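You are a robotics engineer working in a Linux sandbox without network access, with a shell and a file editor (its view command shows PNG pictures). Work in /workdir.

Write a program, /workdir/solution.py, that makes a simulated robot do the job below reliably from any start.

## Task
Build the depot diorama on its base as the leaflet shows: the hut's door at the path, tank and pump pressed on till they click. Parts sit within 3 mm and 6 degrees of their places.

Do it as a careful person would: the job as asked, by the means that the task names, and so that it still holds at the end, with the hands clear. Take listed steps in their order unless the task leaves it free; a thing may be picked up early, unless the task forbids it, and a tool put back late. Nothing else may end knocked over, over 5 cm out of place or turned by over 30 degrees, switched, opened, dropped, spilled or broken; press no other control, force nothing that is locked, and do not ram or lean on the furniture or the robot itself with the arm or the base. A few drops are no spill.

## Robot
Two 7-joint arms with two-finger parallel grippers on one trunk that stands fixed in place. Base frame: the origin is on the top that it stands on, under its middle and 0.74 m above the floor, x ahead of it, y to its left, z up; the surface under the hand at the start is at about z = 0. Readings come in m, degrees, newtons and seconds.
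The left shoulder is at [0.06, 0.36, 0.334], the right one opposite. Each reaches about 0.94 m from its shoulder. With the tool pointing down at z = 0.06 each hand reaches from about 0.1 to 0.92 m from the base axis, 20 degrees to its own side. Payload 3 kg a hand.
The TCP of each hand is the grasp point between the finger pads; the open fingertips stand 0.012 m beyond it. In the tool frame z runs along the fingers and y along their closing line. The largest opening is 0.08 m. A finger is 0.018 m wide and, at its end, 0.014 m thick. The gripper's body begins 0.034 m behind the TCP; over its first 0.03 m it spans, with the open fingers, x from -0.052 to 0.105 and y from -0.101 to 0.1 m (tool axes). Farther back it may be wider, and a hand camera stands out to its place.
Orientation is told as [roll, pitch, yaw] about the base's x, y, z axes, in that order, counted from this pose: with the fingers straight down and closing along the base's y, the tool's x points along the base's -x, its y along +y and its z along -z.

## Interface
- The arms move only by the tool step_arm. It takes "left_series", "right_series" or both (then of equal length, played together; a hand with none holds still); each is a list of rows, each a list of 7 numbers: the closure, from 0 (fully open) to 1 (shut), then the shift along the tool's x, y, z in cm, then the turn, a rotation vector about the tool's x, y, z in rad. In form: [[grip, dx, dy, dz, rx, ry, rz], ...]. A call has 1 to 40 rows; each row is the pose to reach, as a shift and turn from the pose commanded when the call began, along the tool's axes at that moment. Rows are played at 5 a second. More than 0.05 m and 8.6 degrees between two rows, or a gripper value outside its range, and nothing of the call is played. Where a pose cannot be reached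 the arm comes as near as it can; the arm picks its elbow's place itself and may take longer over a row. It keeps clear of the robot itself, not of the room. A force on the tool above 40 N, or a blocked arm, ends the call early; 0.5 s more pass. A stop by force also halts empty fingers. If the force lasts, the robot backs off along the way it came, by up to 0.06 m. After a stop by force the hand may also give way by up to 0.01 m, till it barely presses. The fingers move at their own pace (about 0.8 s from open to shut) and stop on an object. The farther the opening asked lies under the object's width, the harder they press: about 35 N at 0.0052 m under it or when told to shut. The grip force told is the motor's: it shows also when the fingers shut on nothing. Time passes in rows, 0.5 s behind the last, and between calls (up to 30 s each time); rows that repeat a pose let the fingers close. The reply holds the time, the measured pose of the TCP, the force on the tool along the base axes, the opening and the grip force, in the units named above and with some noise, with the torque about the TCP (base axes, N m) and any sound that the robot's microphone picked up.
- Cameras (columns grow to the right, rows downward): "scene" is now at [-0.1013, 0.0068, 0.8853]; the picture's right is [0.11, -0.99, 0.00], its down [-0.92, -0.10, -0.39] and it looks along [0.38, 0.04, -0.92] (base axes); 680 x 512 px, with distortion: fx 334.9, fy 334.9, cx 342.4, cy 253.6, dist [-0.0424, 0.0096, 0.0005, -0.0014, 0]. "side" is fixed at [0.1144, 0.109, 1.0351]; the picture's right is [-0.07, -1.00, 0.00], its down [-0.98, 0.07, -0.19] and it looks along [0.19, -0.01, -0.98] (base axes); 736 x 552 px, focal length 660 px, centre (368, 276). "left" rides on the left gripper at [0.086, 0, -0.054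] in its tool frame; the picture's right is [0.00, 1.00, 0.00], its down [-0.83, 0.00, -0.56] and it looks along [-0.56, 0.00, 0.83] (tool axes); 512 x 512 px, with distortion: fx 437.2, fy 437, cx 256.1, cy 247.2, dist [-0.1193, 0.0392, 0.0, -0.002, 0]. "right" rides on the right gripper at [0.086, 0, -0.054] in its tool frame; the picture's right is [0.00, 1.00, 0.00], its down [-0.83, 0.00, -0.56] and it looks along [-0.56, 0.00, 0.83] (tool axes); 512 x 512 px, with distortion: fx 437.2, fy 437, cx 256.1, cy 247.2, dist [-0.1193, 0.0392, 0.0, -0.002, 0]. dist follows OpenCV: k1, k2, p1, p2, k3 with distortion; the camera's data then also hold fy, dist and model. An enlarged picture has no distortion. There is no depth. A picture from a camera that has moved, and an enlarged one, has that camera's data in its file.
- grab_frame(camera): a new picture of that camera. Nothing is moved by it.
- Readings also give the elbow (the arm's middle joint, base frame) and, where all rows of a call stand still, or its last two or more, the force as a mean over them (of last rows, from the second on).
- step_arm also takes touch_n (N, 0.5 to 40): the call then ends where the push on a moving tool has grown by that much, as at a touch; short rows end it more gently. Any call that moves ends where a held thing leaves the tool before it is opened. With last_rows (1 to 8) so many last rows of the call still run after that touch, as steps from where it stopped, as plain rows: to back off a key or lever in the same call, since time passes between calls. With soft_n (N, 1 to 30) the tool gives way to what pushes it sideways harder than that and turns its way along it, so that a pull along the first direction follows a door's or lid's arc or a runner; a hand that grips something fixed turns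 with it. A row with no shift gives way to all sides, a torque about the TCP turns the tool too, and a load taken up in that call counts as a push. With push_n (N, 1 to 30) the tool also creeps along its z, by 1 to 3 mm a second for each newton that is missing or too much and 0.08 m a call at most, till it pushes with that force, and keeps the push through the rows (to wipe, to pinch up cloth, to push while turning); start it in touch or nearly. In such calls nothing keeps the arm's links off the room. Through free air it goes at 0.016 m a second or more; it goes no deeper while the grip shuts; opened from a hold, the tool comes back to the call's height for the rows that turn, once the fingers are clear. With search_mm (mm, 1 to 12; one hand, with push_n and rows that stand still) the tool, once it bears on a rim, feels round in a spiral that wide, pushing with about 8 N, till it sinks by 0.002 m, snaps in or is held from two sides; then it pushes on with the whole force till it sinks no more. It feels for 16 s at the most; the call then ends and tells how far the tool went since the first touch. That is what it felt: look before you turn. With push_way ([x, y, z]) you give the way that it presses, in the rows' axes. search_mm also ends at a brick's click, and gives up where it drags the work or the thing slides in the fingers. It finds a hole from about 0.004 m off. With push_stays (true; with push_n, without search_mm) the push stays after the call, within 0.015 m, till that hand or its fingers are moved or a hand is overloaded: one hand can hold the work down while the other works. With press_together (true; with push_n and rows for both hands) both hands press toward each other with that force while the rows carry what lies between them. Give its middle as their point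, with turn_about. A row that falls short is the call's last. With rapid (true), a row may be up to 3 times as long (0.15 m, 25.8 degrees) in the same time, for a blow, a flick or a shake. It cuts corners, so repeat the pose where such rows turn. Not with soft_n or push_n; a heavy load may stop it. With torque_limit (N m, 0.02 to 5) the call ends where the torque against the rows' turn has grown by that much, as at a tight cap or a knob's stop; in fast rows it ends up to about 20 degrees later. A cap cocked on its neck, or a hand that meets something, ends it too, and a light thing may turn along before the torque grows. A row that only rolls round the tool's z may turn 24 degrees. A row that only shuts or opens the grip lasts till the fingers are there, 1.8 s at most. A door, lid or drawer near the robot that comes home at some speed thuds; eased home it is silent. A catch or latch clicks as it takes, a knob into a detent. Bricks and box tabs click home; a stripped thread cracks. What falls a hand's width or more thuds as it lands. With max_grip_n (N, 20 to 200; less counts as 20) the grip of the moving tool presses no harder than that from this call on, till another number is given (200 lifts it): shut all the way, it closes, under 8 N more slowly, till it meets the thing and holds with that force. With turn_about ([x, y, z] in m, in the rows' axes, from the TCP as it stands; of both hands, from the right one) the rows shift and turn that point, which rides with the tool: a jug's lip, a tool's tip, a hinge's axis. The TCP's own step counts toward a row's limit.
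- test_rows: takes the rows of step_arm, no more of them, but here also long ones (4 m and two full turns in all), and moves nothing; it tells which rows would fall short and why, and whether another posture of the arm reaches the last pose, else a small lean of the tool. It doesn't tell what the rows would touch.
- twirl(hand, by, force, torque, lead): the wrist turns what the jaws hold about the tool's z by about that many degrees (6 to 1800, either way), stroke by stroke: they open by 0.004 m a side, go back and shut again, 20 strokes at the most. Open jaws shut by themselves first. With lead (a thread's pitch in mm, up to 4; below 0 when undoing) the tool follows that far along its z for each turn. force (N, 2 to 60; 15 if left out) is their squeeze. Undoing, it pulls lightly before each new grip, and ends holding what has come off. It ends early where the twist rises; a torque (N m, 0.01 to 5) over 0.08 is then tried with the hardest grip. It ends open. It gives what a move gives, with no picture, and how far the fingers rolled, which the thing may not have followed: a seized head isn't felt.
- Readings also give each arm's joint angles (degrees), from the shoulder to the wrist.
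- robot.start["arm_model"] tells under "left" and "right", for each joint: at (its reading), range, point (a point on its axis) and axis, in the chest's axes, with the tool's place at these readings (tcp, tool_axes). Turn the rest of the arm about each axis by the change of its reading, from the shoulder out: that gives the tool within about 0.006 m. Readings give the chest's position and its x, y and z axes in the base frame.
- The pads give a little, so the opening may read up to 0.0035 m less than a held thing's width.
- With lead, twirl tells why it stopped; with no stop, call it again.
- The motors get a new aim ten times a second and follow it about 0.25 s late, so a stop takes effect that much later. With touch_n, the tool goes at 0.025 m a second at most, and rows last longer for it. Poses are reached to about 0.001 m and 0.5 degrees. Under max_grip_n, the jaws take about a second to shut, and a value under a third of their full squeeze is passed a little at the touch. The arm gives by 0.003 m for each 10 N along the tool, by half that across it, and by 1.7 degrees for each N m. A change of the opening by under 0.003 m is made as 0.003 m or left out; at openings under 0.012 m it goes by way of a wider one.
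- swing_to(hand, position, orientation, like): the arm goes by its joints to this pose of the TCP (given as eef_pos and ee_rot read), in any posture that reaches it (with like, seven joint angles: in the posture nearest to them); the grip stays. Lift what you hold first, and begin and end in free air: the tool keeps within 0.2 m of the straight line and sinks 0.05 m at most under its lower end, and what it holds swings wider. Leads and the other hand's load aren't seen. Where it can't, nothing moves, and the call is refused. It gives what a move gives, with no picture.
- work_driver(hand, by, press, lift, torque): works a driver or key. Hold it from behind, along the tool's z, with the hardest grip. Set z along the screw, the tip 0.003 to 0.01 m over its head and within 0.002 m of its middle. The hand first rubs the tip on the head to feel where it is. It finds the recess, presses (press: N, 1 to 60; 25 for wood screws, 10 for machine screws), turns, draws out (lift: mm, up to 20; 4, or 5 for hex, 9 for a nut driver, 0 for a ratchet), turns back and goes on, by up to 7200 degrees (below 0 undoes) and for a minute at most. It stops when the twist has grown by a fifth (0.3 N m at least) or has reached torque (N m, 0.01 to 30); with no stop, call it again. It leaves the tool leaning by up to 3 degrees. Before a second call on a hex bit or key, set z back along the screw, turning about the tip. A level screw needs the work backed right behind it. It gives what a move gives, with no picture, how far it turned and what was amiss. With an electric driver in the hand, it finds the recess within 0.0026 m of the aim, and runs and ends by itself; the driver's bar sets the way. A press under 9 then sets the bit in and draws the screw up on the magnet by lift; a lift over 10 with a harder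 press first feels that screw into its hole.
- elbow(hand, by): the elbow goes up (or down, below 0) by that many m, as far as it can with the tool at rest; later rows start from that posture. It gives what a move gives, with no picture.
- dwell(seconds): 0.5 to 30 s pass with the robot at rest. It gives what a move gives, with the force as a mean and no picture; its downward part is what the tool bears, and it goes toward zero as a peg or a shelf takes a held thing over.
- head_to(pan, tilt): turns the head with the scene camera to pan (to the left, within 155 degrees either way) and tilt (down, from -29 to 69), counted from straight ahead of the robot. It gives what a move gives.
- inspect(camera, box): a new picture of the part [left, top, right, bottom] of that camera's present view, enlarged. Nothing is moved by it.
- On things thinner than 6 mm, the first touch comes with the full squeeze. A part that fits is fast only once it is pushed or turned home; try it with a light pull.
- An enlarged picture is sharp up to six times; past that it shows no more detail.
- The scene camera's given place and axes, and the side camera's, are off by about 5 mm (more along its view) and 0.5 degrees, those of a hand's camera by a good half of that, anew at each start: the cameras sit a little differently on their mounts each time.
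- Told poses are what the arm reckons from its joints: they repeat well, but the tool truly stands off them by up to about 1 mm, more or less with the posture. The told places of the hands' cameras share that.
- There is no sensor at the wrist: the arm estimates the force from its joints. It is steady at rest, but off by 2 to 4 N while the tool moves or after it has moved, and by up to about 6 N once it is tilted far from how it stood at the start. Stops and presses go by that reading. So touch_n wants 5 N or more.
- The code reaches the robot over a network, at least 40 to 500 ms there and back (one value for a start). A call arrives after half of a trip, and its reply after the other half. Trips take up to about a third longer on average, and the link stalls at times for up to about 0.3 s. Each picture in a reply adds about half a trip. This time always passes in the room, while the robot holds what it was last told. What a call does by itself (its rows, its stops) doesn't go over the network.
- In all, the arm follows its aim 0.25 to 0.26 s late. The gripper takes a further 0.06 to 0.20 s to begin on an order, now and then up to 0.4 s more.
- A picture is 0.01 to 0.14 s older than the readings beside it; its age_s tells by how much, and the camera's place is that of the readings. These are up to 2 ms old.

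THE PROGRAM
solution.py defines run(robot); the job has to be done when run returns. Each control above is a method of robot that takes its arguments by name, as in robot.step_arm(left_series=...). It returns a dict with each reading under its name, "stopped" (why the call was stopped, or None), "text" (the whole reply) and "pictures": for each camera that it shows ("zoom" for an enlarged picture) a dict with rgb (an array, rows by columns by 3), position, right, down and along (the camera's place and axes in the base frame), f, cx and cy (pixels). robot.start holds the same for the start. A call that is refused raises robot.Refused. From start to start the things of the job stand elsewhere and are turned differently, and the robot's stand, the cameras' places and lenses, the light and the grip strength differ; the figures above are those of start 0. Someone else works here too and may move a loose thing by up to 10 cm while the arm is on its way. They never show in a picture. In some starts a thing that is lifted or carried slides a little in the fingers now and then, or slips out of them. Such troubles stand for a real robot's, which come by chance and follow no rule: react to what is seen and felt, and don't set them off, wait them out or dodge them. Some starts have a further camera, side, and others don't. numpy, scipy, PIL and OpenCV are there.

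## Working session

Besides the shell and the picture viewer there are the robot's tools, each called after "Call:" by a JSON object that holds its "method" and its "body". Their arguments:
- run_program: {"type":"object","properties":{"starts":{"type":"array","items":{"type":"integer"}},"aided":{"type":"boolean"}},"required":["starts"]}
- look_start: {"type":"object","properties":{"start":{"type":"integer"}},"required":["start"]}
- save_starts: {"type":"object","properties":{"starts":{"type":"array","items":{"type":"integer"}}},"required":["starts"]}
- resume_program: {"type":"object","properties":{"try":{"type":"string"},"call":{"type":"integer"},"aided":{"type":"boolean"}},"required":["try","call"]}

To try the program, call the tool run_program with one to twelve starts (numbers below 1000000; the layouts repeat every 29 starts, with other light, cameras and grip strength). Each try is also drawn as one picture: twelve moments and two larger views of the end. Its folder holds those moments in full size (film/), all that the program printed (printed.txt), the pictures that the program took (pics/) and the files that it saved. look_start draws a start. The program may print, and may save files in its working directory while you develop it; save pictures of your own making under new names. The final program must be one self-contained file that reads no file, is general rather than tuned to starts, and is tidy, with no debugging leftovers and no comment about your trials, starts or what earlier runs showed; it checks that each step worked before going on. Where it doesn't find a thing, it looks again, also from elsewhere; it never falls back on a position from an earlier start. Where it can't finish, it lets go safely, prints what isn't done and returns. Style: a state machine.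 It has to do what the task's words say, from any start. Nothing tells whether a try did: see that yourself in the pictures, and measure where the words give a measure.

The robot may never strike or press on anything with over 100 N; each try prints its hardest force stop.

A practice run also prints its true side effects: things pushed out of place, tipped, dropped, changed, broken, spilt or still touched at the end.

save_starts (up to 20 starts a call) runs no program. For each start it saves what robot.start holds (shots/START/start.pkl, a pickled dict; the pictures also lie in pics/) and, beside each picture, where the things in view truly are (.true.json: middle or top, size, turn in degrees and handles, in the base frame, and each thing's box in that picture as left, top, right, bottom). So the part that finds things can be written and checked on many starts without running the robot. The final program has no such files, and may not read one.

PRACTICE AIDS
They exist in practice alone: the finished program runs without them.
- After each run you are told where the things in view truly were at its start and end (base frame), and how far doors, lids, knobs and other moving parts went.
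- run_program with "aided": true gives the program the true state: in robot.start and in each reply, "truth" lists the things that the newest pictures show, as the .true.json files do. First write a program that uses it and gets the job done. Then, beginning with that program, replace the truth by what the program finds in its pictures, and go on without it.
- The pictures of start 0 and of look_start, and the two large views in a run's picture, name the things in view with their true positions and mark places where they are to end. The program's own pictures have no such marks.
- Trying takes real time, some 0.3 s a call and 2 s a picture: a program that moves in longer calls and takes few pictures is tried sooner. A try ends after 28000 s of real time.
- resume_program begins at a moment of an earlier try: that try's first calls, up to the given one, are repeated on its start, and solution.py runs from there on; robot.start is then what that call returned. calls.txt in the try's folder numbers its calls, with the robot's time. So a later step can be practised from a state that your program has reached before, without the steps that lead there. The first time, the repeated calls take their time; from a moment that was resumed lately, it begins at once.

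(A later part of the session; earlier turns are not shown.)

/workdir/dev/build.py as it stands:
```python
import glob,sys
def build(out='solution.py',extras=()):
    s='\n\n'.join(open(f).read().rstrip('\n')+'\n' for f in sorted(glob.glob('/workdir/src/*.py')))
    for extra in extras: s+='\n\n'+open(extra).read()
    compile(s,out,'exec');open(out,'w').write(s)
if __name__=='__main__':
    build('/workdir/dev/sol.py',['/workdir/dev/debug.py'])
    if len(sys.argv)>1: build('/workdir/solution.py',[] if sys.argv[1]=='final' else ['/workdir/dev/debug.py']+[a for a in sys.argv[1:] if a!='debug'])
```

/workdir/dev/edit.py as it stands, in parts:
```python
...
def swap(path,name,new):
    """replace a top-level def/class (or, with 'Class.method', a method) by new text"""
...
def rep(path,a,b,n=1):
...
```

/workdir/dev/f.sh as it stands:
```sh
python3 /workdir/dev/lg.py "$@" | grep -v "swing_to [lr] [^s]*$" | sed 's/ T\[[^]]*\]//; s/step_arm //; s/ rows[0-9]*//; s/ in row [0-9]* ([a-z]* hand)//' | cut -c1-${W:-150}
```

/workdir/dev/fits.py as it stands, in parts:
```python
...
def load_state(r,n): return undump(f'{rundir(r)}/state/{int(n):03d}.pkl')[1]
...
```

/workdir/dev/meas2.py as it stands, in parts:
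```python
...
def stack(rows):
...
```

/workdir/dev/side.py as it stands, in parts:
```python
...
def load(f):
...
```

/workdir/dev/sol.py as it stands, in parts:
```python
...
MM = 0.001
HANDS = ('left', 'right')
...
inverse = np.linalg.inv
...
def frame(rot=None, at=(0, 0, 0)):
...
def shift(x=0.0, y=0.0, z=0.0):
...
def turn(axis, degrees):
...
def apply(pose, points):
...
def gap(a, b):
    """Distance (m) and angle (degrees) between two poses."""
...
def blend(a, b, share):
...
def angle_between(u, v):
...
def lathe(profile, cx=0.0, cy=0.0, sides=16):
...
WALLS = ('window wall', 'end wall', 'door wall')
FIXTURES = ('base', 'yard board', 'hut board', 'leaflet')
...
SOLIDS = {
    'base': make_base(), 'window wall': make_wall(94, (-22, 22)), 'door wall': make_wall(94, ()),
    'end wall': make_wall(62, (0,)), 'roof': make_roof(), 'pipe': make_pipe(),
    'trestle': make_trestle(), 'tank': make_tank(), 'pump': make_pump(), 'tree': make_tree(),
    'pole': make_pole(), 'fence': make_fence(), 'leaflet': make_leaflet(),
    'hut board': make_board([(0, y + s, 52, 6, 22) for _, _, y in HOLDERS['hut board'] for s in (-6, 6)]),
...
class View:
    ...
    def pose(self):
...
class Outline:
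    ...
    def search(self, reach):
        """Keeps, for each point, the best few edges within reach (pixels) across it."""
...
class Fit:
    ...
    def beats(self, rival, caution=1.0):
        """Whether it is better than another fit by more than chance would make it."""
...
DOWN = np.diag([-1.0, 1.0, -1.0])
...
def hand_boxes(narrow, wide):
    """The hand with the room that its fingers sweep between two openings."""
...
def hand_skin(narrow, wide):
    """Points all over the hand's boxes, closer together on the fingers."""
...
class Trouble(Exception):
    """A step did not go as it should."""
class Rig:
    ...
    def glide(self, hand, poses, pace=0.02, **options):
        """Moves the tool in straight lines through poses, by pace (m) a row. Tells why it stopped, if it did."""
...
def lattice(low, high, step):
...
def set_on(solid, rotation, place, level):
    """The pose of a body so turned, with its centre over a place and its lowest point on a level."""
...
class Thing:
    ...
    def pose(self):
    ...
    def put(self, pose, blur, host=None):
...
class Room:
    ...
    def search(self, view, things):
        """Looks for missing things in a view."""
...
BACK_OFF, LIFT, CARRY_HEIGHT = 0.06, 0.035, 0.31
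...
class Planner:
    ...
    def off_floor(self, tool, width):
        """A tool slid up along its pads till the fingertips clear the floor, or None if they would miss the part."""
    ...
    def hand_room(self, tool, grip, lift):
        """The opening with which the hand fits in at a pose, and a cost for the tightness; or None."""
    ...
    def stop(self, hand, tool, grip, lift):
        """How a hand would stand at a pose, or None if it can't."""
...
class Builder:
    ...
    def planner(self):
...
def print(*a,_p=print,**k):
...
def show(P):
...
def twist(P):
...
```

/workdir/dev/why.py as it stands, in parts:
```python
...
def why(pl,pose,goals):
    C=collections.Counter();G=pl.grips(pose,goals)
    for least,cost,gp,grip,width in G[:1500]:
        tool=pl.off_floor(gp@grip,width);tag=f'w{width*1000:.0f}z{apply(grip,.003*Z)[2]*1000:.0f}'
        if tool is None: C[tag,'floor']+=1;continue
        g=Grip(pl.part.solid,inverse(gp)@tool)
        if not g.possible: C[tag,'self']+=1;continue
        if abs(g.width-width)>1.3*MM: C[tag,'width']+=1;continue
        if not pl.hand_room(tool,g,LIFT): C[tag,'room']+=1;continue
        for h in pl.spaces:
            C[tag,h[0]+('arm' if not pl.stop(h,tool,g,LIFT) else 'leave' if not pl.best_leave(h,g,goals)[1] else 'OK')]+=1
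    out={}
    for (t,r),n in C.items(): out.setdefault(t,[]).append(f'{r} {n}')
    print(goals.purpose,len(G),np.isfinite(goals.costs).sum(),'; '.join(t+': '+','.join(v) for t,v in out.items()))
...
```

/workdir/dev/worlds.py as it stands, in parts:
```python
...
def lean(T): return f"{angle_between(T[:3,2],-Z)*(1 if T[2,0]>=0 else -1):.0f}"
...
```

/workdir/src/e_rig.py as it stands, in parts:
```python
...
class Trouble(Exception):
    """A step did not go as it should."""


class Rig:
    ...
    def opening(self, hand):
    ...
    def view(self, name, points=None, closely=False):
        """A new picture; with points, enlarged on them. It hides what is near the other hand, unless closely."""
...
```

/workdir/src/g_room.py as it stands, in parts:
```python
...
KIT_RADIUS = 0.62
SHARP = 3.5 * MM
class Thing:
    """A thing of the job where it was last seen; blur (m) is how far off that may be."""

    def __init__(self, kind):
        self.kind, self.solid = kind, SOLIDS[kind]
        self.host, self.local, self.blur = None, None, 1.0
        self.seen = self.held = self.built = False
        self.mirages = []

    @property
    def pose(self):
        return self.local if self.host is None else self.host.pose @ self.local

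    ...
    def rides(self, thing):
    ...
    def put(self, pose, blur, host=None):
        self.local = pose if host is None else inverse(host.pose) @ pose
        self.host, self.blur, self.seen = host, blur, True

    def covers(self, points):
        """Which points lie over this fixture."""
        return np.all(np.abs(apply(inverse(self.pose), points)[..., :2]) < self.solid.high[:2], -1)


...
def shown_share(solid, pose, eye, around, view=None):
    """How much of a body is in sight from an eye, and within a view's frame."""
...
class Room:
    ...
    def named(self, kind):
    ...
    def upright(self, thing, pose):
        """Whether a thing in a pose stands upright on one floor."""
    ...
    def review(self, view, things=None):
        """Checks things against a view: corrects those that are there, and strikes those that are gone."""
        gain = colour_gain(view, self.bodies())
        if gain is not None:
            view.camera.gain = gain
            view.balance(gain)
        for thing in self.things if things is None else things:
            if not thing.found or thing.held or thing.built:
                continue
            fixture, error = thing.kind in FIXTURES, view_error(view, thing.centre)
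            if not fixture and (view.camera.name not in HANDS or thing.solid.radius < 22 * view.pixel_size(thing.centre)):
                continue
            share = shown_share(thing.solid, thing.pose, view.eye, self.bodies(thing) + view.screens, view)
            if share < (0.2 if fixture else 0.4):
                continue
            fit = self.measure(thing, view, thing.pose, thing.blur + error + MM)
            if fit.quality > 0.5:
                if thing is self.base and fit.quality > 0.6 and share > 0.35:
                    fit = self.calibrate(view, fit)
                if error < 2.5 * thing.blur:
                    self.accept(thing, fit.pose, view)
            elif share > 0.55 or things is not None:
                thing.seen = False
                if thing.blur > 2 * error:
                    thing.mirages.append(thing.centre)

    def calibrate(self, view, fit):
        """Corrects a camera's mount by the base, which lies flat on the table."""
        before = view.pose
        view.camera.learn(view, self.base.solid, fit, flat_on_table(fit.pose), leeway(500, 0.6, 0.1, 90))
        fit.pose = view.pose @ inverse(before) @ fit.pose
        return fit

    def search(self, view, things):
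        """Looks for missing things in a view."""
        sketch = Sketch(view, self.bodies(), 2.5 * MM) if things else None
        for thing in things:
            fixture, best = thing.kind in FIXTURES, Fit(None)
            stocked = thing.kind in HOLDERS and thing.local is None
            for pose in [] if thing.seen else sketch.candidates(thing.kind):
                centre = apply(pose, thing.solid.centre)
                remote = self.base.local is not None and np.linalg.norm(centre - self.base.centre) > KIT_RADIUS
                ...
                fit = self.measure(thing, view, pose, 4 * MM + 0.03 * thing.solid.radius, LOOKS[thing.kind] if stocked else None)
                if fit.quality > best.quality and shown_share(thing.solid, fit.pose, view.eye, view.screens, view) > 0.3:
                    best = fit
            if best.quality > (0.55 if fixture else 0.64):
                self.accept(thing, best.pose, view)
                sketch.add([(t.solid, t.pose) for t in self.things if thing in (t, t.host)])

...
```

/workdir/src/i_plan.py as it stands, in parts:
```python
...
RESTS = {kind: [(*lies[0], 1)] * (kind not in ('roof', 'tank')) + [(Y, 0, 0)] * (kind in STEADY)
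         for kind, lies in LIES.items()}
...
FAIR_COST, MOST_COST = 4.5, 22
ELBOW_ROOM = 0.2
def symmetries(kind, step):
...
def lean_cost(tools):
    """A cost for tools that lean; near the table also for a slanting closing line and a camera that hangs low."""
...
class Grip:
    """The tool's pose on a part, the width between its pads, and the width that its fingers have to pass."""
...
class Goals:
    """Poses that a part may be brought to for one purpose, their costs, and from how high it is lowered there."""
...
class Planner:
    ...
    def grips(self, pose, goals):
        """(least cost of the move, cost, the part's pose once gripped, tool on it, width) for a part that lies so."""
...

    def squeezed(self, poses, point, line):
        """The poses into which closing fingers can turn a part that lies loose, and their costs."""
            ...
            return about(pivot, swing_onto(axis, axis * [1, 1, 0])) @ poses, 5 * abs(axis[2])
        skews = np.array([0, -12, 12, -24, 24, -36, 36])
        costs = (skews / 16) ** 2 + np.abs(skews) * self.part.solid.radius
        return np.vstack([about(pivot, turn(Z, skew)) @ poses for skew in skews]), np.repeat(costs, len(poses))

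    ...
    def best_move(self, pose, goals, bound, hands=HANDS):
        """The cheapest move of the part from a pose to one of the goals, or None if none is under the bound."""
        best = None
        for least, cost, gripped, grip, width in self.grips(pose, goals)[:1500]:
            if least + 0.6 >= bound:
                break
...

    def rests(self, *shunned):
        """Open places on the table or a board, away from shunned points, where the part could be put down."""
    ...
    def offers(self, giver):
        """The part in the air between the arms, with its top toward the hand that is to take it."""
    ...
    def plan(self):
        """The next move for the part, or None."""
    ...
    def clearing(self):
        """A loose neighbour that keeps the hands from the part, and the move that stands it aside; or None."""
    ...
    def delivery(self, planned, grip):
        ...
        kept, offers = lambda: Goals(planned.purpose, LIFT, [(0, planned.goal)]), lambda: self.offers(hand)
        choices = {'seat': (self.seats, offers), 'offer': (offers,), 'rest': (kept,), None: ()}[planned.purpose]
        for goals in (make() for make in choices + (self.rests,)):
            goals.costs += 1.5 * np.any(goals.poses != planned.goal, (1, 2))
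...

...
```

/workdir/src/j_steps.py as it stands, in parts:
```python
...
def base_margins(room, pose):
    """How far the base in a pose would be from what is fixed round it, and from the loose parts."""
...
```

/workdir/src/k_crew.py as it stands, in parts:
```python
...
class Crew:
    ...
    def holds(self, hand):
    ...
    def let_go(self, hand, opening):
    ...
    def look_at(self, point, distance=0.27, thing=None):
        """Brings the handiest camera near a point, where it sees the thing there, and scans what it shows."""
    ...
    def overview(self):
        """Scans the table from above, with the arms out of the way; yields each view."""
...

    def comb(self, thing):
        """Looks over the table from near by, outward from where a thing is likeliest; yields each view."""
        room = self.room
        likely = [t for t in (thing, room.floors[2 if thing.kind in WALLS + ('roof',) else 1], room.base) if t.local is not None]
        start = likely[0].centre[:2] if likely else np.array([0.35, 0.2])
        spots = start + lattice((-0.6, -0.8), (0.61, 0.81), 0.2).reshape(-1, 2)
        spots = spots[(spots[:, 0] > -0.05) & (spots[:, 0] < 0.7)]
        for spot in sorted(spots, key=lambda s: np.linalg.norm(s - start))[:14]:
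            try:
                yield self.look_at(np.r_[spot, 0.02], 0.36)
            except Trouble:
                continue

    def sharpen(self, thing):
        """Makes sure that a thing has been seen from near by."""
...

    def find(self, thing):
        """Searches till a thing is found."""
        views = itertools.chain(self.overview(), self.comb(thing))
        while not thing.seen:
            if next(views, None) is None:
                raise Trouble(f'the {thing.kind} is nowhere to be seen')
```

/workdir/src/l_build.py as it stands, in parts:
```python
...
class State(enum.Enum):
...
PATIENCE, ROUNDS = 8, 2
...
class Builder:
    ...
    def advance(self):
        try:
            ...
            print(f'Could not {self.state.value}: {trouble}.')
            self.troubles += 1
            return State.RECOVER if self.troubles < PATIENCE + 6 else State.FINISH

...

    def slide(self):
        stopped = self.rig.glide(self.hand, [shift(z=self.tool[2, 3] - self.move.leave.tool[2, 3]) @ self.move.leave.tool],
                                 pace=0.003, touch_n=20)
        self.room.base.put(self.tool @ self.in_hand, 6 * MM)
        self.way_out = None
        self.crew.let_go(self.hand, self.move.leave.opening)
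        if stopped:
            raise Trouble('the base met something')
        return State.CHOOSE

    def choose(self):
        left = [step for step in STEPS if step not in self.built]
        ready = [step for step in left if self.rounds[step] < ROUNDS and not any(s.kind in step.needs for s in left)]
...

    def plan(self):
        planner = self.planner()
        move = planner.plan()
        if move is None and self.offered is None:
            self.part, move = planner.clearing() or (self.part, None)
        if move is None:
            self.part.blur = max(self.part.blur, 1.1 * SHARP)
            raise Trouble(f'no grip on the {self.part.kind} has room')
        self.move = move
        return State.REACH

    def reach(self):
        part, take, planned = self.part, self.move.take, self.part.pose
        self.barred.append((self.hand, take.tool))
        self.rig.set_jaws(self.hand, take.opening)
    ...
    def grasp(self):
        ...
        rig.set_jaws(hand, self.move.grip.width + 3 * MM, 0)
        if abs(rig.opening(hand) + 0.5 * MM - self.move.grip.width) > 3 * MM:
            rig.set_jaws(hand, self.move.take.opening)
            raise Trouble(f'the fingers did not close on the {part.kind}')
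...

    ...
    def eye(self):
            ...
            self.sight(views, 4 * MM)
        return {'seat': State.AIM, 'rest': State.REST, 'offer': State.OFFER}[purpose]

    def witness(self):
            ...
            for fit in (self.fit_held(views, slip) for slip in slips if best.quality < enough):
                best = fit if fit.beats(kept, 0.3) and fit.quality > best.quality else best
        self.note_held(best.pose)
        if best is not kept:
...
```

View /tmp/o.png

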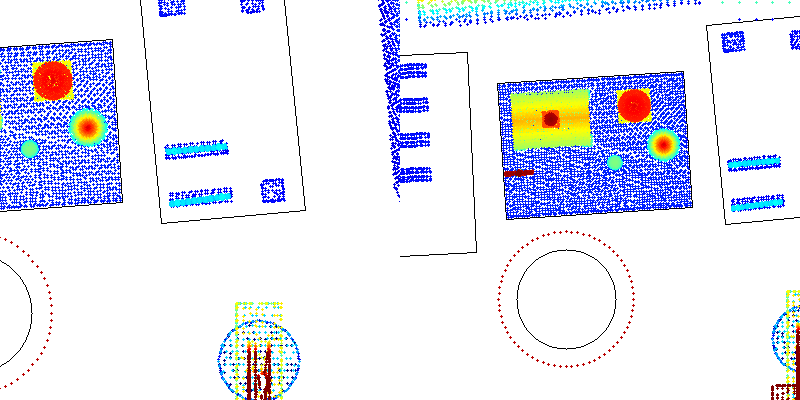

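```bash
cd /workdir && cat > dev/tmp0.py <<'EOF'
from edit import *
K='/workdir/src/k_crew.py';J='/workdir/src/j_steps.py';L='/workdir/src/l_build.py'
s=open(J).read()
s+='''

def walk(room, goal):
    """Poses through which the base gets to a goal. It turns only while it slides, so it goes to and fro on the way."""
    poses = [room.base.pose]
    for share in np.linspace(0, 1, int(gap(poses[0], goal)[1] / 1.2) + 1)[1:]:
        middle = blend(poses[0], goal, share)
        least = min(base_margins(room, middle).min(), 5 * MM)
        beside = [shift(*way) @ middle for way in lathe([(8 * MM, 0)], sides=8)]
        free = [pose for pose in beside if base_margins(room, pose).min() > least]
        poses.append(max(free + [middle], key=lambda pose: gap(pose, poses[-1])[0]))
    return poses[1:] + [goal]
'''
open(J,'w').write(s)
swap(L,'Builder.slide','''
    def slide(self):
        tool, base = self.tool, self.room.base
        way = [pose @ inverse(self.in_hand) for pose in walk(self.room, self.move.goal)]
        stopped = self.rig.glide(self.hand, [shift(z=tool[2, 3] - pose[2, 3]) @ pose for pose in way], pace=0.004, touch_n=22)
        base.put(self.tool @ self.in_hand, 8 * MM)
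        self.way_out, self.troubles = None, self.troubles + 2
        self.crew.let_go(self.hand, self.move.leave.opening)
        if stopped:
            raise Trouble('the base met something')
        return State.ARRANGE if self.troubles < PATIENCE else State.CHOOSE
''')
EOF
python3 dev/tmp0.py && python3 dev/build.py; cd dev; rm -f /tmp/o.png; python3 why3.py 12:84 12:109 | cut -c1-700; bash f.sh 12 2-3 | head
```

```text
12:84 pump [135.99 258.25  10.01] rpy[-52.88  87.3  164.37] base [230.05 580.44  -0.08] rpy[   0.04   -0.05 -161.88]
seat 238 36 w17z21: room 56; w19z31: room 63; w17z15: width 28,room 28; w19z37: room 63
offer 714 24 w17z15: room 252,width 105; w20z3: room 357
rest 2145 160 w17z21: room 253,width 5; w17z15: room 188,width 70; w19z31: room 255; w20z3: room 250; w19z37: room 255; w16z46: room 71,width 140,self 3; w51z26: room 10
12:109 tree [432.83 264.31   7.51] rpy[-0.39 -0.14  7.64] base [230.05 580.44  -0.08] rpy[   0.04   -0.05 -161.88]
seat 1344 36 w22z97: lleave 18,rleave 18,room 6,width 480; w10z34: self 312,room 34,lOK 7,rleave 9,larm 5,rarm 5,lleave 2; w28z84: self 216,width 264
offer 360 24 w10z34: self 312,room 34,lOK 9,rOK 9,larm 5,rarm 5
rest 216 128 w22z97: width 96; w10z34: room 21,larm 1,rleave 2,lleave 2,rarm 1; w28z84: width 96
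[2] ARRANGE call=13 t=53 cpu=40
 fit#0 review base q=0.85 n=347 d=[0.01 0.04 -1.09] [-0.01 0.02 0.01]
[3] CHOOSE base call=15 t=57 cpu=44
```

View /tmp/o.png

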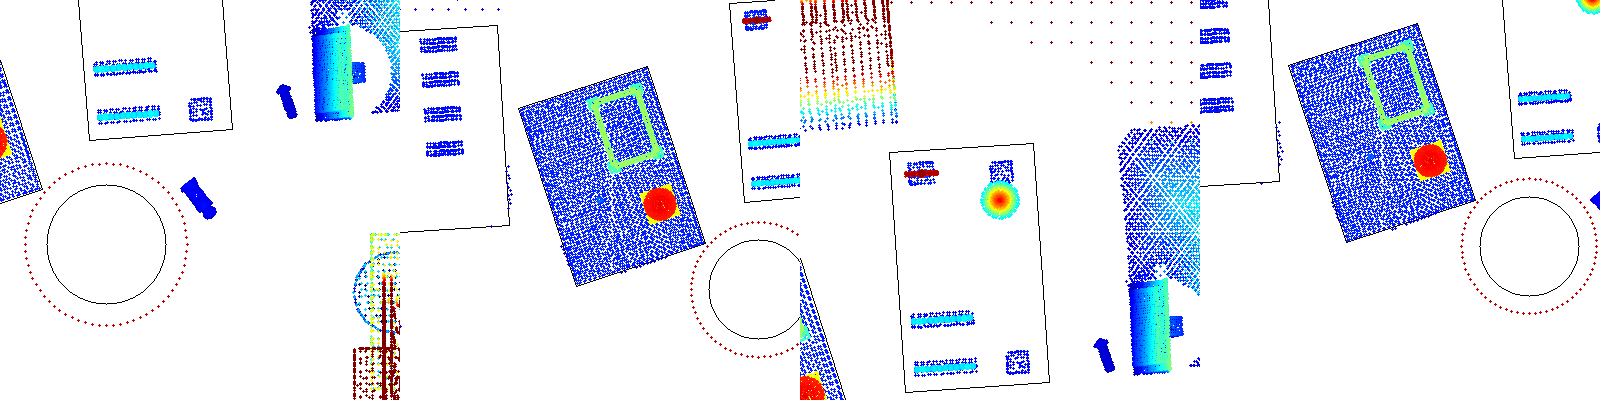

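```bash
cd /workdir && grep -l "test_rows" dev/*.py runs/*/calls.txt | head; ls runs; cat runs/015*/printed.txt | head -40 | cut -c1-260
```

```text
dev/x_fine.py
dev/x_margin.py
runs/008_start0/calls.txt
runs/012_start3/calls.txt
runs/014_start3/calls.txt
002_start1
004_start0
005_start0
006_start0
007_start0
008_start0
009_start0
010_start1
010_start11
010_start12
010_start18
010_start20
010_start21
010_start24
010_start25
010_start27
010_start5
010_start6
010_start9
011_start3
012_start3
013_start3
014_start3
015_start3
016_start3
017_start0
017_start1
018_start11
018_start12
018_start13
018_start14
018_start5
018_start7
^^^^^^^^^^^^^^^^^^^^^^
  File "solution.py", line 1324, in search
    fit = self.measure(thing, view, pose, 4 * MM + 0.03 * thing.solid.radius, LOOKS[thing.kind] if stocked else None)
  File "solution.py", line 1263, in measure
    return fit_pose(solid, start, [view], around, 1.5 * blur, prior, self.settled(thing, start, view.eye),
                                                                     ~~~~~~~~~~~~^^^^^^^^^^^^^^^^^^^^^^^^
  File "solution.py", line 1250, in settled
    if self.stands(thing, pose):
       ~~~~~~~~~~~^^^^^^^^^^^^^
TypeError: 'numpy.ndarray' object is not callable
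```

```bash
cd /workdir && cat dev/x_margin.py; cat runs/014_start3/printed.txt | tail -30 | cut -c1-330; sed -n 72,178p src/d_arm.py | grep -n "def \|class "
```

```text
def run(robot):
    import re
    b=start(robot);rig=b.rig;D=frame(DOWN);out=[]
    for h in HANDS: rig.swing(h,PARK[h]);rig.set_jaws(h,.03)
    def go(h,T):
        sp=b.crew.space(h);q,c=sp.postures(T,load_balls(.02));b.crew.swing(h,q[0])
    def probe(h,tag,poses):
        T=rig.tool(h);tw=[to_twist(inverse(T)@p) for p in poses]
        r=robot.test_rows(**{h+'_series':[[rig.closure[h],*(t[:3]*100).tolist(),*t[3:].tolist()] for t in tw]})
        out.append(dict(h=h,tag=tag,poses=poses,q=rig.posture(h),T=T,msg=r.get(h+' hand would fall short'),text=r['text']))
    S=rig.arms['left'].shoulder*[1,1,0]
    for h in HANDS:
        go(h,shift(.3,.1,.3)@turn(Z,60 if h=='right' else -60)@D)
        for az,rel,z in itertools.product((-90,-60,-20),(0,45,90,135,180,225,270,315),(.015,.06,.13)):
            u=apply(turn(Z,az),X);lean=turn(np.cross(Z,u),25 if h=='left' else 10)
            probe(h,('stand',az,rel,z),[shift(*S+u*r+Z*z)@lean@turn(Z,az+rel)@D for r in np.linspace(.28,.085,40)])
        if h=='left':
            for az,rel,z in itertools.product((0,45),(0,45,90,135,180,270),(.015,.13)):
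                u=apply(turn(Z,az),X);probe(h,('mast',az,rel,z),[shift(*u*r+Z*z)@turn(Z,az+rel)@D for r in np.linspace(.2 if az==0 else .16,.02,40)])
            rig.set_jaws(h,0);go(h,shift(.17,.03,.2)@turn(Z,-90)@D)
            rig.glide(h,[shift(.17,.03,.03)@turn(Z,-90)@D],touch_n=8);print(rig.glide(h,[shift(z=-.03)@rig.tool(h)],pace=.003,touch_n=6))
            r=rig.push(h,-Z,30);print([l for l in r['text'].split('\n') if not l.startswith(('right','chest','head','left_j','left_el'))])
            rig.set_jaws(h,0);rig.set_jaws(h,.02)
            for k in range(4): rig.glide(h,[shift(z=.004)@rig.tool(h)])
        b.crew.park(h)
    pickle.dump(out,open('probes.pkl','wb'))
stopped in row 8 (left hand): the force on the tool changed by as much as was asked; the commanded pose now lies on the row's line, as far along as the tool got
['clock: 54.3', 'left_eef_pos: [0.1698, 0.0292, 0.0124]', 'left_ee_rot: [0.0, -0.1, -89.9]', 'left_force: [-1.6, 7.6, 32.0]', 'left_mean force: [-1.33, 6.35, 26.72]', 'left_torque: [0.31, 0.01, 0.13]', 'left_opening: 0.0', 'left_grasp_force: 20.3', "left joints allow a turn about the tool's z of: [250.0, -190.0]"]
3:class Arm:
6:    def __init__(self, hand, start):
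15:    def posture(self, reading):
18:    def reading(self, posture):
21:    def frames(self, postures):
32:    def tool(self, posture):
35:    def balls(self, frames):
39:    def spare(self, postures):
43:    def solve(self, tool, step=8.0):
78:    def follow(self, posture, tools):
101:def own_room(balls):
```

```bash
cd /workdir/dev && cat > tmp1.py <<'EOF'
from viz import *
import re
P=pickle.load(open('/workdir/runs/014_start3/probes.pkl','rb'))
print(P[5]['msg'][:400])
S=np.array([.06,.36,0])
B=hand_boxes(.03,.03)
for p in P:
    if p['tag'][0]!='stand' or p['h']!='right' or p['tag'][1]==-20: continue
    m=re.search(r'rows? (\d+)',str(p['msg']))
    if not m: print(p['tag'],None);continue
    k=int(m.group(1))-1;T=p['poses'][k];o=[]
    for i,(lo,hi) in enumerate(B):
        g=apply(T,np.stack(np.meshgrid(*[np.linspace(a,b,15) for a,b in zip(lo,hi)]),-1).reshape(-1,3))-S;r=np.linalg.norm(g[:,:2],axis=1);j=r.argmin();o.append((r[j],i,g[j,2]))
    o.sort();print(p['tag'][1:],f'tcp r={np.linalg.norm(T[:2,3]-S[:2])*1000:.0f}',' '.join(f'b{i}:r{r*1000:.0f},z{z*1000:.0f}' for r,i,z in o[:2]),'body' if 'body' in str(p['msg'])[:150] else str(p['msg'])[:80])
EOF
python3 tmp1.py
```

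```text
row 1, 2, 3, 4, 5, 6, 7, 8, 9, 10, 11, 12, 26, 27, 28, 29, 30, 31, 32, 33, 34, 35, 36, 37, 38, 39, 40 (row 1: the arm would meet the robot's body; short by 0.031 m and 3.0 degrees; no clear posture reaches the last pose from here)
(-90, 0, 0.015) tcp r=280 b3:r180,z85 b4:r213,z98 row 1, 2, 3, 4, 5, 6, 7, 8, 9, 10, 11, 12, 13, 14, 15, 16, 17, 18, 19, 20, 21, 2
(-90, 0, 0.06) tcp r=280 b3:r180,z130 b4:r213,z143 row 1, 2, 3, 4, 5, 6, 7, 8, 9, 10, 11, 12, 13, 14, 15, 16, 17, 18, 19, 20, 21, 2
(-90, 0, 0.13) tcp r=280 b3:r180,z200 b4:r213,z213 row 1, 2, 3, 4, 5, 6, 7, 8, 9, 10, 11, 12, 13, 14, 15, 16, 17, 18, 19, 20, 21, 2
(-90, 45, 0.015) tcp r=280 b1:r204,z96 b0:r207,z64 row 1, 2, 3, 4, 5, 6, 7, 8, 9, 10, 11, 12, 13, 14, 15, 16, 17, 18, 19, 20, 21, 2
(-90, 45, 0.06) tcp r=280 b1:r204,z141 b0:r207,z109 row 1, 2, 3, 4, 5, 6, 7, 8, 9, 10, 11, 12, 13, 14, 15, 16, 17, 18, 19, 20, 21, 2
(-90, 45, 0.13) tcp r=280 b1:r204,z211 b0:r207,z179 row 1, 2, 3, 4, 5, 6, 7, 8, 9, 10, 11, 12, 13, 14, 15, 16, 17, 18, 19, 20, 21, 2
(-90, 90, 0.015) tcp r=280 b0:r186,z66 b1:r189,z97 row 1, 2, 3, 4, 5, 6, 7, 8, 9, 10, 11, 12, 13, 14, 15, 16, 17, 18, 19, 20, 21, 2
(-90, 90, 0.06) tcp r=245 b0:r151,z111 b1:r154,z142 row 8, 9, 10, 11, 12, 13, 14, 15, 16, 17, 18, 19, 20, 21, 22, 23, 24, 25, 26, 27
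(-90, 90, 0.13) tcp r=280 b0:r186,z181 b1:r189,z212 row 1, 2, 3, 4, 5, 6, 7, 8, 9, 10, 11, 12, 13, 14, 15, 16, 17, 18, 19, 20, 21, 2
(-90, 135, 0.015) tcp r=280 b1:r204,z96 b0:r208,z64 row 1, 2, 3, 4, 5, 6, 7, 8, 9, 10, 11, 12, 13, 14, 15, 16, 17, 18, 19, 20, 21, 2
(-90, 135, 0.06) tcp r=280 b1:r204,z141 b0:r208,z109 row 1, 2, 3, 4, 5, 6, 7, 8, 9, 10, 11, 12, 13, 14, 15, 16, 17, 18, 19, 20, 21, 2
(-90, 135, 0.13) tcp r=280 b1:r204,z211 b0:r208,z179 row 1, 2, 3, 4, 5, 6, 7, 8, 9, 10, 11, 12, 13, 14, 15, 16, 17, 18, 19, 20, 21, 2
(-90, 180, 0.015) tcp r=275 b2:r231,z69 b5:r250,z129 row 2, 3, 4, 5, 6, 7, 8, 9, 10, 11, 12, 13, 14, 15, 16, 17, 18, 19, 20, 21, 22, 
(-90, 180, 0.06) tcp r=140 b2:r96,z114 b5:r115,z174 body
(-90, 180, 0.13) tcp r=280 b2:r236,z184 b5:r255,z244 row 1, 2, 3, 4, 5, 6, 7, 8, 9, 10, 11, 12, 13, 14, 15, 16, 17, 18, 19, 20, 21, 2
(-90, 225, 0.015) tcp r=280 b1:r204,z96 b0:r207,z64 row 1, 2, 3, 4, 5, 6, 7, 8, 9, 10, 11, 12, 13, 14, 15, 16, 17, 18, 19, 26, 27, 2
(-90, 225, 0.06) tcp r=280 b1:r204,z141 b0:r207,z109 body
(-90, 225, 0.13) tcp r=280 b1:r204,z211 b0:r207,z179 row 1, 2, 3, 4, 5, 6, 7, 8, 9, 10, 11, 12, 13, 14, 15, 16, 17, 18, 19, 20, 21, 2
(-90, 270, 0.015) tcp r=280 b0:r186,z66 b1:r189,z97 row 1, 2, 3, 4, 5, 6, 7, 8, 9, 10, 11, 12, 13, 14, 15, 16, 17, 18, 19, 20, 21, 2
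(-90, 270, 0.06) tcp r=190 b0:r96,z111 b1:r99,z142 body
(-90, 270, 0.13) tcp r=280 b0:r186,z181 b1:r189,z212 row 1, 2, 3, 4, 5, 6, 7, 8, 9, 10, 11, 12, 13, 14, 15, 16, 17, 18, 19, 20, 21, 2
(-90, 315, 0.015) tcp r=165 b1:r97,z96 b0:r102,z64 body
(-90, 315, 0.06) tcp r=160 b1:r93,z141 b0:r98,z109 body
(-90, 315, 0.13) tcp r=280 b1:r204,z211 b0:r208,z179 row 1, 2, 3, 4, 5, 6, 7, 8, 9, 10, 11, 12, 13, 14, 15, 16, 17, 18, 19, 20, 21, 2
(-60, 0, 0.015) tcp r=195 b3:r95,z85 b4:r128,z98 body
(-60, 0, 0.06) tcp r=195 b3:r95,z130 b4:r128,z143 body
(-60, 0, 0.13) tcp r=150 b3:r50,z200 b4:r83,z213 row 27, 28, 29, 30, 31, 32, 33, 34, 35, 36, 37, 38, 39, 40 (row 27: the arm woul
(-60, 45, 0.015) tcp r=155 b1:r89,z96 b0:r94,z64 body
(-60, 45, 0.06) tcp r=155 b1:r89,z141 b0:r94,z109 body
(-60, 45, 0.13) tcp r=150 b1:r85,z211 b0:r90,z179 row 27, 28, 29, 30, 31, 32, 33, 34, 35, 36, 37, 38, 39, 40 (row 27: the arm woul
(-60, 90, 0.015) tcp r=190 b0:r95,z66 b1:r99,z97 body
(-60, 90, 0.06) tcp r=190 b0:r95,z111 b1:r99,z142 body
(-60, 90, 0.13) tcp r=155 b0:r60,z181 b1:r64,z212 row 26, 27, 28, 29, 30, 31, 32, 33, 34, 35, 36, 37, 38, 39, 40 (row 26: the arm 
(-60, 135, 0.015) tcp r=150 b1:r85,z96 b0:r90,z64 body
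(-60, 135, 0.06) tcp r=150 b1:r85,z141 b0:r90,z109 body
(-60, 135, 0.13) tcp r=150 b1:r85,z211 b0:r90,z179 row 27, 28, 29, 30, 31, 32, 33, 34, 35, 36, 37, 38, 39, 40 (row 27: the arm woul
(-60, 180, 0.015) tcp r=145 b2:r101,z69 b5:r119,z129 body
(-60, 180, 0.06) tcp r=145 b2:r101,z114 b5:r119,z174 body
(-60, 180, 0.13) tcp r=150 b2:r106,z184 b5:r124,z244 row 27, 28, 29, 30, 31, 32, 33, 34, 35, 36, 37, 38, 39, 40 (row 27: the arm woul
(-60, 225, 0.015) tcp r=155 b1:r89,z96 b0:r94,z64 body
(-60, 225, 0.06) tcp r=155 b1:r89,z141 b0:r94,z109 body
(-60, 225, 0.13) tcp r=150 b1:r85,z211 b0:r90,z179 row 27, 28, 29, 30, 31, 32, 33, 34, 35, 36, 37, 38, 39, 40 (row 27: the arm woul
(-60, 270, 0.015) tcp r=190 b0:r95,z66 b1:r99,z97 body
(-60, 270, 0.06) tcp r=190 b0:r95,z111 b1:r99,z142 body
(-60, 270, 0.13) tcp r=155 b0:r60,z181 b1:r64,z212 row 26, 27, 28, 29, 30, 31, 32, 33, 34, 35, 36, 37, 38, 39, 40 (row 26: the arm 
(-60, 315, 0.015) tcp r=275 b1:r199,z96 b0:r203,z64 row 2, 3, 4, 5, 6, 7, 8, 9, 10, 11, 12, 13, 14, 15, 16, 17, 18, 19, 20, 21, 22, 
(-60, 315, 0.06) tcp r=280 b1:r204,z141 b0:r207,z109 row 1, 2, 3, 4, 5, 6, 7, 8, 9, 10, 11, 12, 13, 14, 15, 16, 17, 18, 19, 20, 21, 2
(-60, 315, 0.13) tcp r=280 b1:r204,z211 b0:r207,z179 row 1, 2, 3, 4, 5, 6, 7, 8, 9, 10, 11, 12, 13, 14, 15, 16, 17, 18, 19, 20, 21, 2
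```

```bash
cd /workdir && cat > dev/tmp0.py <<'EOF'
from edit import *
P='/workdir/src/i_plan.py'
rep(P,'''        skews = np.array([0, -12, 12, -24, 24, -36, 36])
        costs = (skews / 16) ** 2 + np.abs(skews) * self.part.solid.radius
''','''        skews = np.arange(-60, 61, 12) if self.part.solid.radius < 0.035 else np.arange(-36, 37, 12)
        costs = np.minimum((skews / 16) ** 2, np.abs(skews) / 7) + np.abs(skews) * self.part.solid.radius
''')
EOF
python3 dev/tmp0.py && python3 dev/build.py; cd dev; cat > tmp1.py <<'EOF'
from why3 import *
print({k:round(s.radius,3) for k,s in SOLIDS.items()})
b=load_state('12',84);pl=b.planner();t=time.time();m=pl.plan();print(time.time()-t)
if m: print(m.purpose,m.hand,m.cost,show(m.take.tool),m.take.opening,show(m.grip.pose),twist(inverse(b.part.pose)@m.take.tool@inverse(m.grip.pose)))
for g in (pl.offers('right'),pl.rests()): why(pl,b.part.pose,g)
EOF
sed -i 's/G\[:1500\]/G/' why.py; python3 tmp1.py
```

```text
{'base': np.float64(0.177), 'window wall': np.float64(0.055), 'door wall': np.float64(0.055), 'end wall': np.float64(0.042), 'roof': np.float64(0.071), 'pipe': np.float64(0.021), 'trestle': np.float64(0.054), 'tank': np.float64(0.031), 'pump': np.float64(0.027), 'tree': np.float64(0.063), 'pole': np.float64(0.07), 'fence': np.float64(0.042), 'leaflet': np.float64(0.266), 'hut board': np.float64(0.172), 'yard board': np.float64(0.172)}
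1.7269995212554932
offer 1122 24 w17z15: room 396,width 165; w20z3: room 561
rest 3365 160 w17z21: room 539,width 11; w17z15: room 396,width 154; w19z31: room 559,larm 2,rleave 2; w20z3: room 550; w19z37: room 558,larm 3,rleave 3; w16z46: room 209,width 363,self 11; w51z26: room 10
```

```bash
cd /workdir && cat > dev/tmp0.py <<'EOF'
from edit import *
P='/workdir/src/i_plan.py';K='/workdir/src/k_crew.py';G='/workdir/src/g_room.py';L='/workdir/src/l_build.py'
rep(P,'''        skews = np.arange(-60, 61, 12) if self.part.solid.radius < 0.035 else np.arange(-36, 37, 12)
        costs = np.minimum((skews / 16) ** 2, np.abs(skews) / 7) + np.abs(skews) * self.part.solid.radius
''','''        skews = np.array([0, -12, 12, -24, 24, -36, 36])
        costs = (skews / 16) ** 2 + np.abs(skews) * self.part.solid.radius
''')
rep(P,'''    def squeezed(self''','''    def rough_grips(self, pose):
        """Like grips, but across the part's middle from any side: such a grip only serves to shift it."""
        solid, found = self.part.solid, []
        for yaw, tilt in itertools.product(range(0, 360, 10), np.arange(-45, 46, 7.5)):
            tool = shift(*apply(pose, solid.centre)) @ turn(Z, yaw) @ frame(DOWN) @ turn(Y, tilt) @ shift(z=-3 * MM)
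            grip = Grip(solid, inverse(pose) @ tool)
            cost = lean_cost(tool) + (grip.girth - grip.width) / (2 * MM)
            found.append((cost, cost, pose, grip.pose, grip.width))
        return sorted(found, key=lambda option: option[0])

    def squeezed(self''')
rep(P,'''        best = None
        for least, cost, gripped, grip, width in self.grips(pose, goals)[:1500]:
''','''        best, options = None, self.rough_grips(pose) if goals.purpose == 'shift' else self.grips(pose, goals)
        for least, cost, gripped, grip, width in options[:1500]:
''')
swap(P,'Planner.rests','''
    def clearings(self, *shunned):
        """(cost, place, level) of open places on the table or a board, away from shunned points."""
        solid, middle = self.part.solid, self.room.base.centre[1]
        spots = lattice((0.12, middle - 0.55), (0.56, middle + 0.45), 0.02).reshape(-1, 2) @ np.eye(2, 3)
        levels = self.room.level(spots[:, None] + lathe([(solid.radius + 0.015, 0)], sides=8))
        tall = self.obstacles.points[self.obstacles.points[:, 2] > 0.011]
        room = cKDTree(tall[:, :2]).query(spots[:, :2])[0]
        reaches = np.array([np.linalg.norm((spots - s.arm.shoulder)[:, :2], axis=1) for s in self.spaces.values()])
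        costs = 20 * np.maximum(0.13 - room, 0) + 6 * np.maximum(np.abs(reaches - 0.48) - 0.14, 0).sum(0)
        costs[(np.ptp(levels, axis=1) > 0) | (room < 0.7 * solid.radius + 0.015)] = np.inf
        for point in shunned:
            costs[np.linalg.norm(spots - point, axis=1) < ELBOW_ROOM] = np.inf
        for _ in range(4):
            k = costs.argmin()
            if costs[k] < np.inf:
                yield costs[k], spots[k], levels[k, 0]
            costs[np.linalg.norm(spots - spots[k], axis=1) < 0.12] = np.inf

    def rests(self, *shunned):
        """The part lying or standing in an open place."""
        kind = self.part.kind
        ways = [(cost, turn(Z, yaw) @ turn(axis, angle) @ roll) for axis, angle, cost in RESTS[kind]
                for roll in (symmetries(kind, 90) if angle else [np.eye(4)]) for yaw in range(0, 360, 45)]
        return Goals('rest', LIFT, [(cost + more, set_on(self.part.solid, way, place, level))
                                    for cost, place, level in self.clearings(*shunned) for more, way in ways])

    def shifting(self):
        """The move that takes the part as it lies to an open place, or None."""
        attitude = frame(self.part.pose[:3, :3])
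        goals = Goals('shift', LIFT, [(cost, set_on(self.part.solid, turn(Z, yaw) @ attitude, place, level + MM))
                                      for cost, place, level in self.clearings() for yaw in range(0, 360, 45)])
        return self.best_move(self.part.pose, goals, MOST_COST)
''')
rep(P,"def clearings(self, *shunned)","def open_places(self, *shunned)")
rep(P,"self.clearings(","self.open_places(",2)
rep(P,"""        choices = {'seat': (self.seats, offers), 'offer': (offers,), 'rest': (kept,), None: ()}[planned.purpose]
""","""        choices = {'seat': (self.seats, offers), 'offer': (offers,), None: ()}.get(planned.purpose, (kept,))
""")
swap(L,'Builder.plan','''
    def plan(self):
        planner = self.planner()
        move = planner.plan()
        if move is None and self.offered is None:
            self.part, move = planner.clearing() or (self.part, None)
            if move is None and not self.room.upright(self.part, self.part.pose):
                move = planner.shifting()
        if move is None:
            self.part.blur, self.troubles = max(self.part.blur, 1.1 * SHARP), self.troubles + 2
            raise Trouble(f'no grip on the {self.part.kind} has room')
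        self.move = move
        return State.REACH
''')
rep(L,'''        if abs(rig.opening(hand) + 0.5 * MM - self.move.grip.width) > 3 * MM:
''','''        amiss = abs(rig.opening(hand) + 0.5 * MM - self.move.grip.width) > 3 * MM
        if not self.crew.holds(hand) or (amiss and self.move.purpose != 'shift'):
''')
rep(L,"""        return {'seat': State.AIM, 'rest': State.REST, 'offer': State.OFFER}[purpose]
""","""        return {'seat': State.AIM, 'offer': State.OFFER}.get(purpose, State.REST)
""")
rep(L,"""                best = fit if fit.beats(kept, 0.3) and fit.quality > best.quality else best
""","""                best = fit if fit.beats(kept, 0.3) and fit.quality > max(best.quality, 0.4) else best
""")
rep(G,'''                if thing.blur > 2 * error:
                    thing.mirages.append(thing.centre)
''','''                if thing.blur > 2 * error:
                    thing.refute()
''')
rep(G,'''    def covers(self, points):''','''    def refute(self):
        """Takes back a sighting from afar."""
        self.mirages.append(self.centre)
        if self.kind not in FIXTURES:
            self.host = self.local = None

    def covers(self, points):''')
rep(G,'''                if fit.quality > best.quality and shown_share(thing.solid, fit.pose, view.eye, view.screens, view) > 0.3:
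                    best = fit
            if best.quality > (0.55 if fixture else 0.64):
''','''                if fit.quality > best.quality and self.vacant(thing, fit.pose):
                    best = fit if shown_share(thing.solid, fit.pose, view.eye, view.screens, view) > 0.3 else best
            if best.quality > (0.56 if fixture or thing.kind == 'tank' else 0.64):
''')
rep(G,'''    def search(self, view, things):''','''    def vacant(self, thing, pose):
        """Whether no other part is known to be where a thing would be in a pose."""
        centre = apply(pose, thing.solid.centre)
        return all(np.linalg.norm(t.centre - centre) > 0.012 for t in self.parts if t.found and t is not thing)

    def search(self, view, things):''')
swap(K,'Crew.comb','''
    def comb(self, thing):
        """Looks over the table from near by, outward from where a thing is likeliest; yields each view."""
        room = self.room
        board = room.named('hut board' if thing.kind in WALLS + ('roof',) else 'yard board')
        likely = [t.centre[:2] for t in (thing, board, room.base) if t.local is not None] or [np.array([0.35, 0.2])]
        spots = likely[0] + lattice((-0.6, -1.2), (0.61, 1.21), 0.2).reshape(-1, 2)
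        spots = spots[(np.abs(spots[:, 0] - 0.32) < 0.38) & (np.linalg.norm(spots - likely[-1], axis=1) < KIT_RADIUS + 0.1)]
        for spot in sorted(spots, key=lambda s: np.linalg.norm(s - likely[0])):
            try:
                yield self.look_at(np.r_[spot, 0.02], 0.36)
            except Trouble:
                continue
''')
swap(K,'Crew.find','''
    def find(self, thing):
        """Searches till a thing is found: where it is likeliest, from above, then all over the table."""
        near = self.comb(thing)
        views = itertools.chain(itertools.islice(near, 1), self.overview(), near)
        while not thing.seen:
            if next(views, None) is None:
                raise Lost(f'the {thing.kind} is nowhere to be seen')
''')
rep(K,"raise Lost(f'the {thing.kind} is nowhere to be seen')","raise Trouble(f'the {thing.kind} is nowhere to be seen', gravity=4)")
rep('/workdir/src/e_rig.py','''    """A step did not go as it should."""
''','''    """A step did not go as it should. The graver that is, the less often it is tried again."""

    def __init__(self, what, gravity=1):
        super().__init__(what)
        self.gravity = gravity
''')
rep(L,"            self.troubles += 1\n            return State.RECOVER","            self.troubles += trouble.gravity\n            return State.RECOVER")
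rep(L,'''            self.part.blur, self.troubles = max(self.part.blur, 1.1 * SHARP), self.troubles + 2
            raise Trouble(f'no grip on the {self.part.kind} has room')
''','''            self.part.blur = max(self.part.blur, 1.1 * SHARP)
            raise Trouble(f'no grip on the {self.part.kind} has room', gravity=3)
''')
rep(L,"PATIENCE + 6 else","2 * PATIENCE else")
EOF
python3 dev/tmp0.py && python3 dev/build.py; cd dev; cat > tmp1.py <<'EOF'
from why3 import *
b=load_state('12',84);pl=b.planner();t=time.time();m=pl.shifting();print(time.time()-t)
if m: print(m.purpose,m.hand,m.cost,show(m.take.tool),m.take.opening,m.grip.width,show(m.grip.pose),show(m.goal),angle_between(m.take.tool[:3,1],b.part.pose[:3,2]))
EOF
python3 tmp1.py; bash f.sh 12 1-6 | grep -v "grab_frame\|inspect" | cut -c1-90 | grep "hut board\|\[[0-9]*\] \|!!\|wall\|roof" | head -40
```

```text
0.33275818824768066
[1] SURVEY call=0 t=0 cpu=1
 fit#6 search roof q=0.54 n=142 d=[-6.3 4.57 -1.5] [1.15 -9.57 -5.27]
 fit#7 search roof q=0.53 n=142 d=[-6.38 4.76 -1.83] [1.35 -9.33 -5.25]
 fit#40 search hut board q=0.61 n=211 d=[-2.89 3.25 -0.75] [0.02 0.01 3.37]
 fit#41 search hut board q=0.61 n=215 d=[0.54 -0.17 -0.9] [0.02 0.02 -3.25]
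 fit#42 search hut board q=0.56 n=232 d=[0.38 -1.34 -0.6] [0.03 -0.01 0.12]
 fit#43 search hut board q=0.64 n=142 d=[10.2 2.17 -0.04] [-0.01 -0.04 0.09]
 fit#44 search roof q=0.52 n=242 d=[-0.88 -2.44 23.99] [-1.62 1.76 -2.17]
 fit#45 search roof q=0.52 n=241 d=[-0.8 -2.55 23.96] [-1.78 1.37 -2.17]
 fit#46 search roof q=0.72 n=99 d=[-4.39 -1.26 0.13] [-0.63 4.35 -2.24]
 fit#47 search roof q=0.50 n=162 d=[-8.06 -2.35 0.04] [-0.17 -0.4 -0.2]
 fit#48 search roof q=0.51 n=160 d=[-8.02 -2.34 0.13] [-0.14 -0.1 -0.3]
[2] ARRANGE call=13 t=53 cpu=40
[3] CHOOSE base call=15 t=57 cpu=44
[4] LOCATE call=15 t=57 cpu=44
 fit#1 review hut board q=0.24 n=450 d=[-0.5 1.69 -0.54] [0.01 0.02 -0.13]
 fit#3 review window wall q=0.01 n=256 d=[-2.27 -0.83 0.02] [0.01 -0.06 4.74]
 fit#4 review end wall q=0.08 n=185 d=[-4.52 -0.07 -0.05] [0.02 -0.08 3.91]
 fit#5 review end wall q=0.73 n=108 d=[-1.45 0.43 -1.02] [0.25 0.71 -0.23]
 fit#6 review door wall q=0.68 n=200 d=[-0.41 1.74 -0.2] [0.15 -0.12 -0.1]
!! Could not see the part and the base from near by: the window wall is not where it was s
[5] RECOVER window wall call=18 t=66 cpu=45
[6] LOCATE window wall call=18 t=66 cpu=45
 fit#2 review roof q=0.64 n=40 d=[0.58 7.93 -0.48] [-1.24 -0.3 -1.94]
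 fit#21 review hut board q=0.67 n=163 d=[0.58 1.12 0.26] [-0.02 -0.08 -0.01]
 fit#23 review end wall q=0.35 n=40 d=[-0.3 3.83 1.18] [-0.2 -0.29 4.21]
 fit#24 review roof q=0.72 n=117 d=[-0.14 -9.92 0.06] [-0.97 -0.24 1.82]
 fit#38 search window wall q=0.83 n=44 d=[-0.5 -0.55 0.13] [7.63 0.46 -0.86]
 fit#39 search window wall q=0.88 n=43 d=[1.02 -1.54 0.2] [7.98 0.17 -5.44]
 fit#40 search end wall q=0.69 n=35 d=[-4.82 -2.7 0.19] [7.15 -0.15 -0.75]
 fit#41 search end wall q=0.56 n=24 d=[-1.7 -0.66 -0.17] [-0.01 0.08 -2.05]
 fit#42 search end wall q=0.53 n=60 d=[-0.32 -0.78 0.01] [0.01 1.1 -5.65]
 fit#43 review hut board q=0.33 n=604 d=[-0.22 -0.22 -0.12] [0.02 -0.01 -0.08]
 fit#45 search hut board q=0.53 n=403 d=[-2.48 14.11 -0.04] [0.02 -0.03 -9.94]
 fit#47 search hut board q=0.68 n=739 d=[-1.25 0.75 -0.53] [-0.02 0.03 0.09]
 fit#48 search hut board q=0.68 n=727 d=[-1.24 0.75 -0.56] [-0.02 0.03 -3.24]
 fit#50 search window wall q=0.71 n=119 d=[-0.36 0.31 0.63] [0.19 -0.28 1.25]
```

```bash
cd /workdir && cat > dev/tmp0.py <<'EOF'
from edit import *
G='/workdir/src/g_room.py'
swap(G,'Thing.refute','')
rep(G,"                    thing.refute()\n","                    self.refute(thing)\n")
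rep(G,'''    def calibrate(self, view, fit):''','''    def refute(self, thing):
        """Takes back a sighting from afar, and what rested on it."""
        thing.mirages.append(thing.centre)
        for doubtful in [t for t in self.things if t is thing or t.rides(thing)]:
            doubtful.host, doubtful.local, doubtful.seen = None, None, False

    def calibrate(self, view, fit):''')
rep(G,"if thing.blur > 2 * error:","if thing.blur > 2 * error and not thing.known:")
rep(G,"self.seen = self.held = self.built = False","self.seen = self.known = self.held = self.built = False")
rep(G,"        self.host, self.blur, self.seen = host, blur, True\n","        self.host, self.blur, self.seen = host, blur, True\n        self.known |= blur <= SHARP\n")
rep(G,'''    """A thing of the job where it was last seen; blur (m) is how far off that may be."""''','''    """A thing of the job where it was last seen; blur (m) is how far off that may be.

    It is known once it has been seen from near by.
    """''')
EOF
python3 dev/tmp0.py && python3 dev/build.py; cd dev; sed -i 's/C=collections.Counter();G=pl.grips(pose,goals)/C=collections.Counter();G=pl.rough_grips(pose) if goals.purpose=="shift" else pl.grips(pose,goals)/' why.py; cat > tmp1.py <<'EOF'
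from why3 import *
b=load_state('12',84);pl=b.planner();pose=b.part.pose
for least,cost,gp,grip,width in pl.rough_grips(pose):
    tool=pl.off_floor(gp@grip,width)
    if tool is None or cost==np.inf: continue
    g=Grip(pl.part.solid,inverse(gp)@tool)
    c=apply(tool,hand_skin(g.width,g.girth+.006));c=c[c[:,2]<.142];r=np.linalg.norm(c[:,:2]-(.06,.36),axis=1).min()
    if r>.094: print(f'{cost:.1f} skew {angle_between(tool[:3,1],pose[:3,2]):.0f} lean {lean(tool)} w{width*1000:.1f} {g.width*1000:.1f} girth {g.girth*1000:.1f} r{r*1000:.0f}',pl.hand_room(tool,g,LIFT),[bool(pl.stop(h,tool,g,LIFT)) for h in HANDS])
print(b.rig.arms['left'].shoulder)
EOF
python3 tmp1.py
```

```text
0.5 skew 37 lean -23 w53.0 53.0 girth 53.0 r94 None [False, False]
0.5 skew 27 lean -23 w54.7 54.7 girth 54.7 r96 None [False, False]
0.5 skew 17 lean -23 w54.8 54.8 girth 54.8 r99 None [False, False]
0.5 skew 7 lean -23 w53.2 53.2 girth 53.2 r99 None [False, False]
0.5 skew 3 lean -23 w52.0 52.0 girth 52.0 r96 None [False, False]
0.5 skew 13 lean -23 w54.3 54.3 girth 54.3 r95 None [False, False]
0.5 skew 23 lean -23 w55.0 55.0 girth 55.0 r94 None [False, False]
1.9 skew 47 lean -23 w46.9 46.9 girth 49.7 r94 None [False, False]
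[0.06 0.36 0.33]
```

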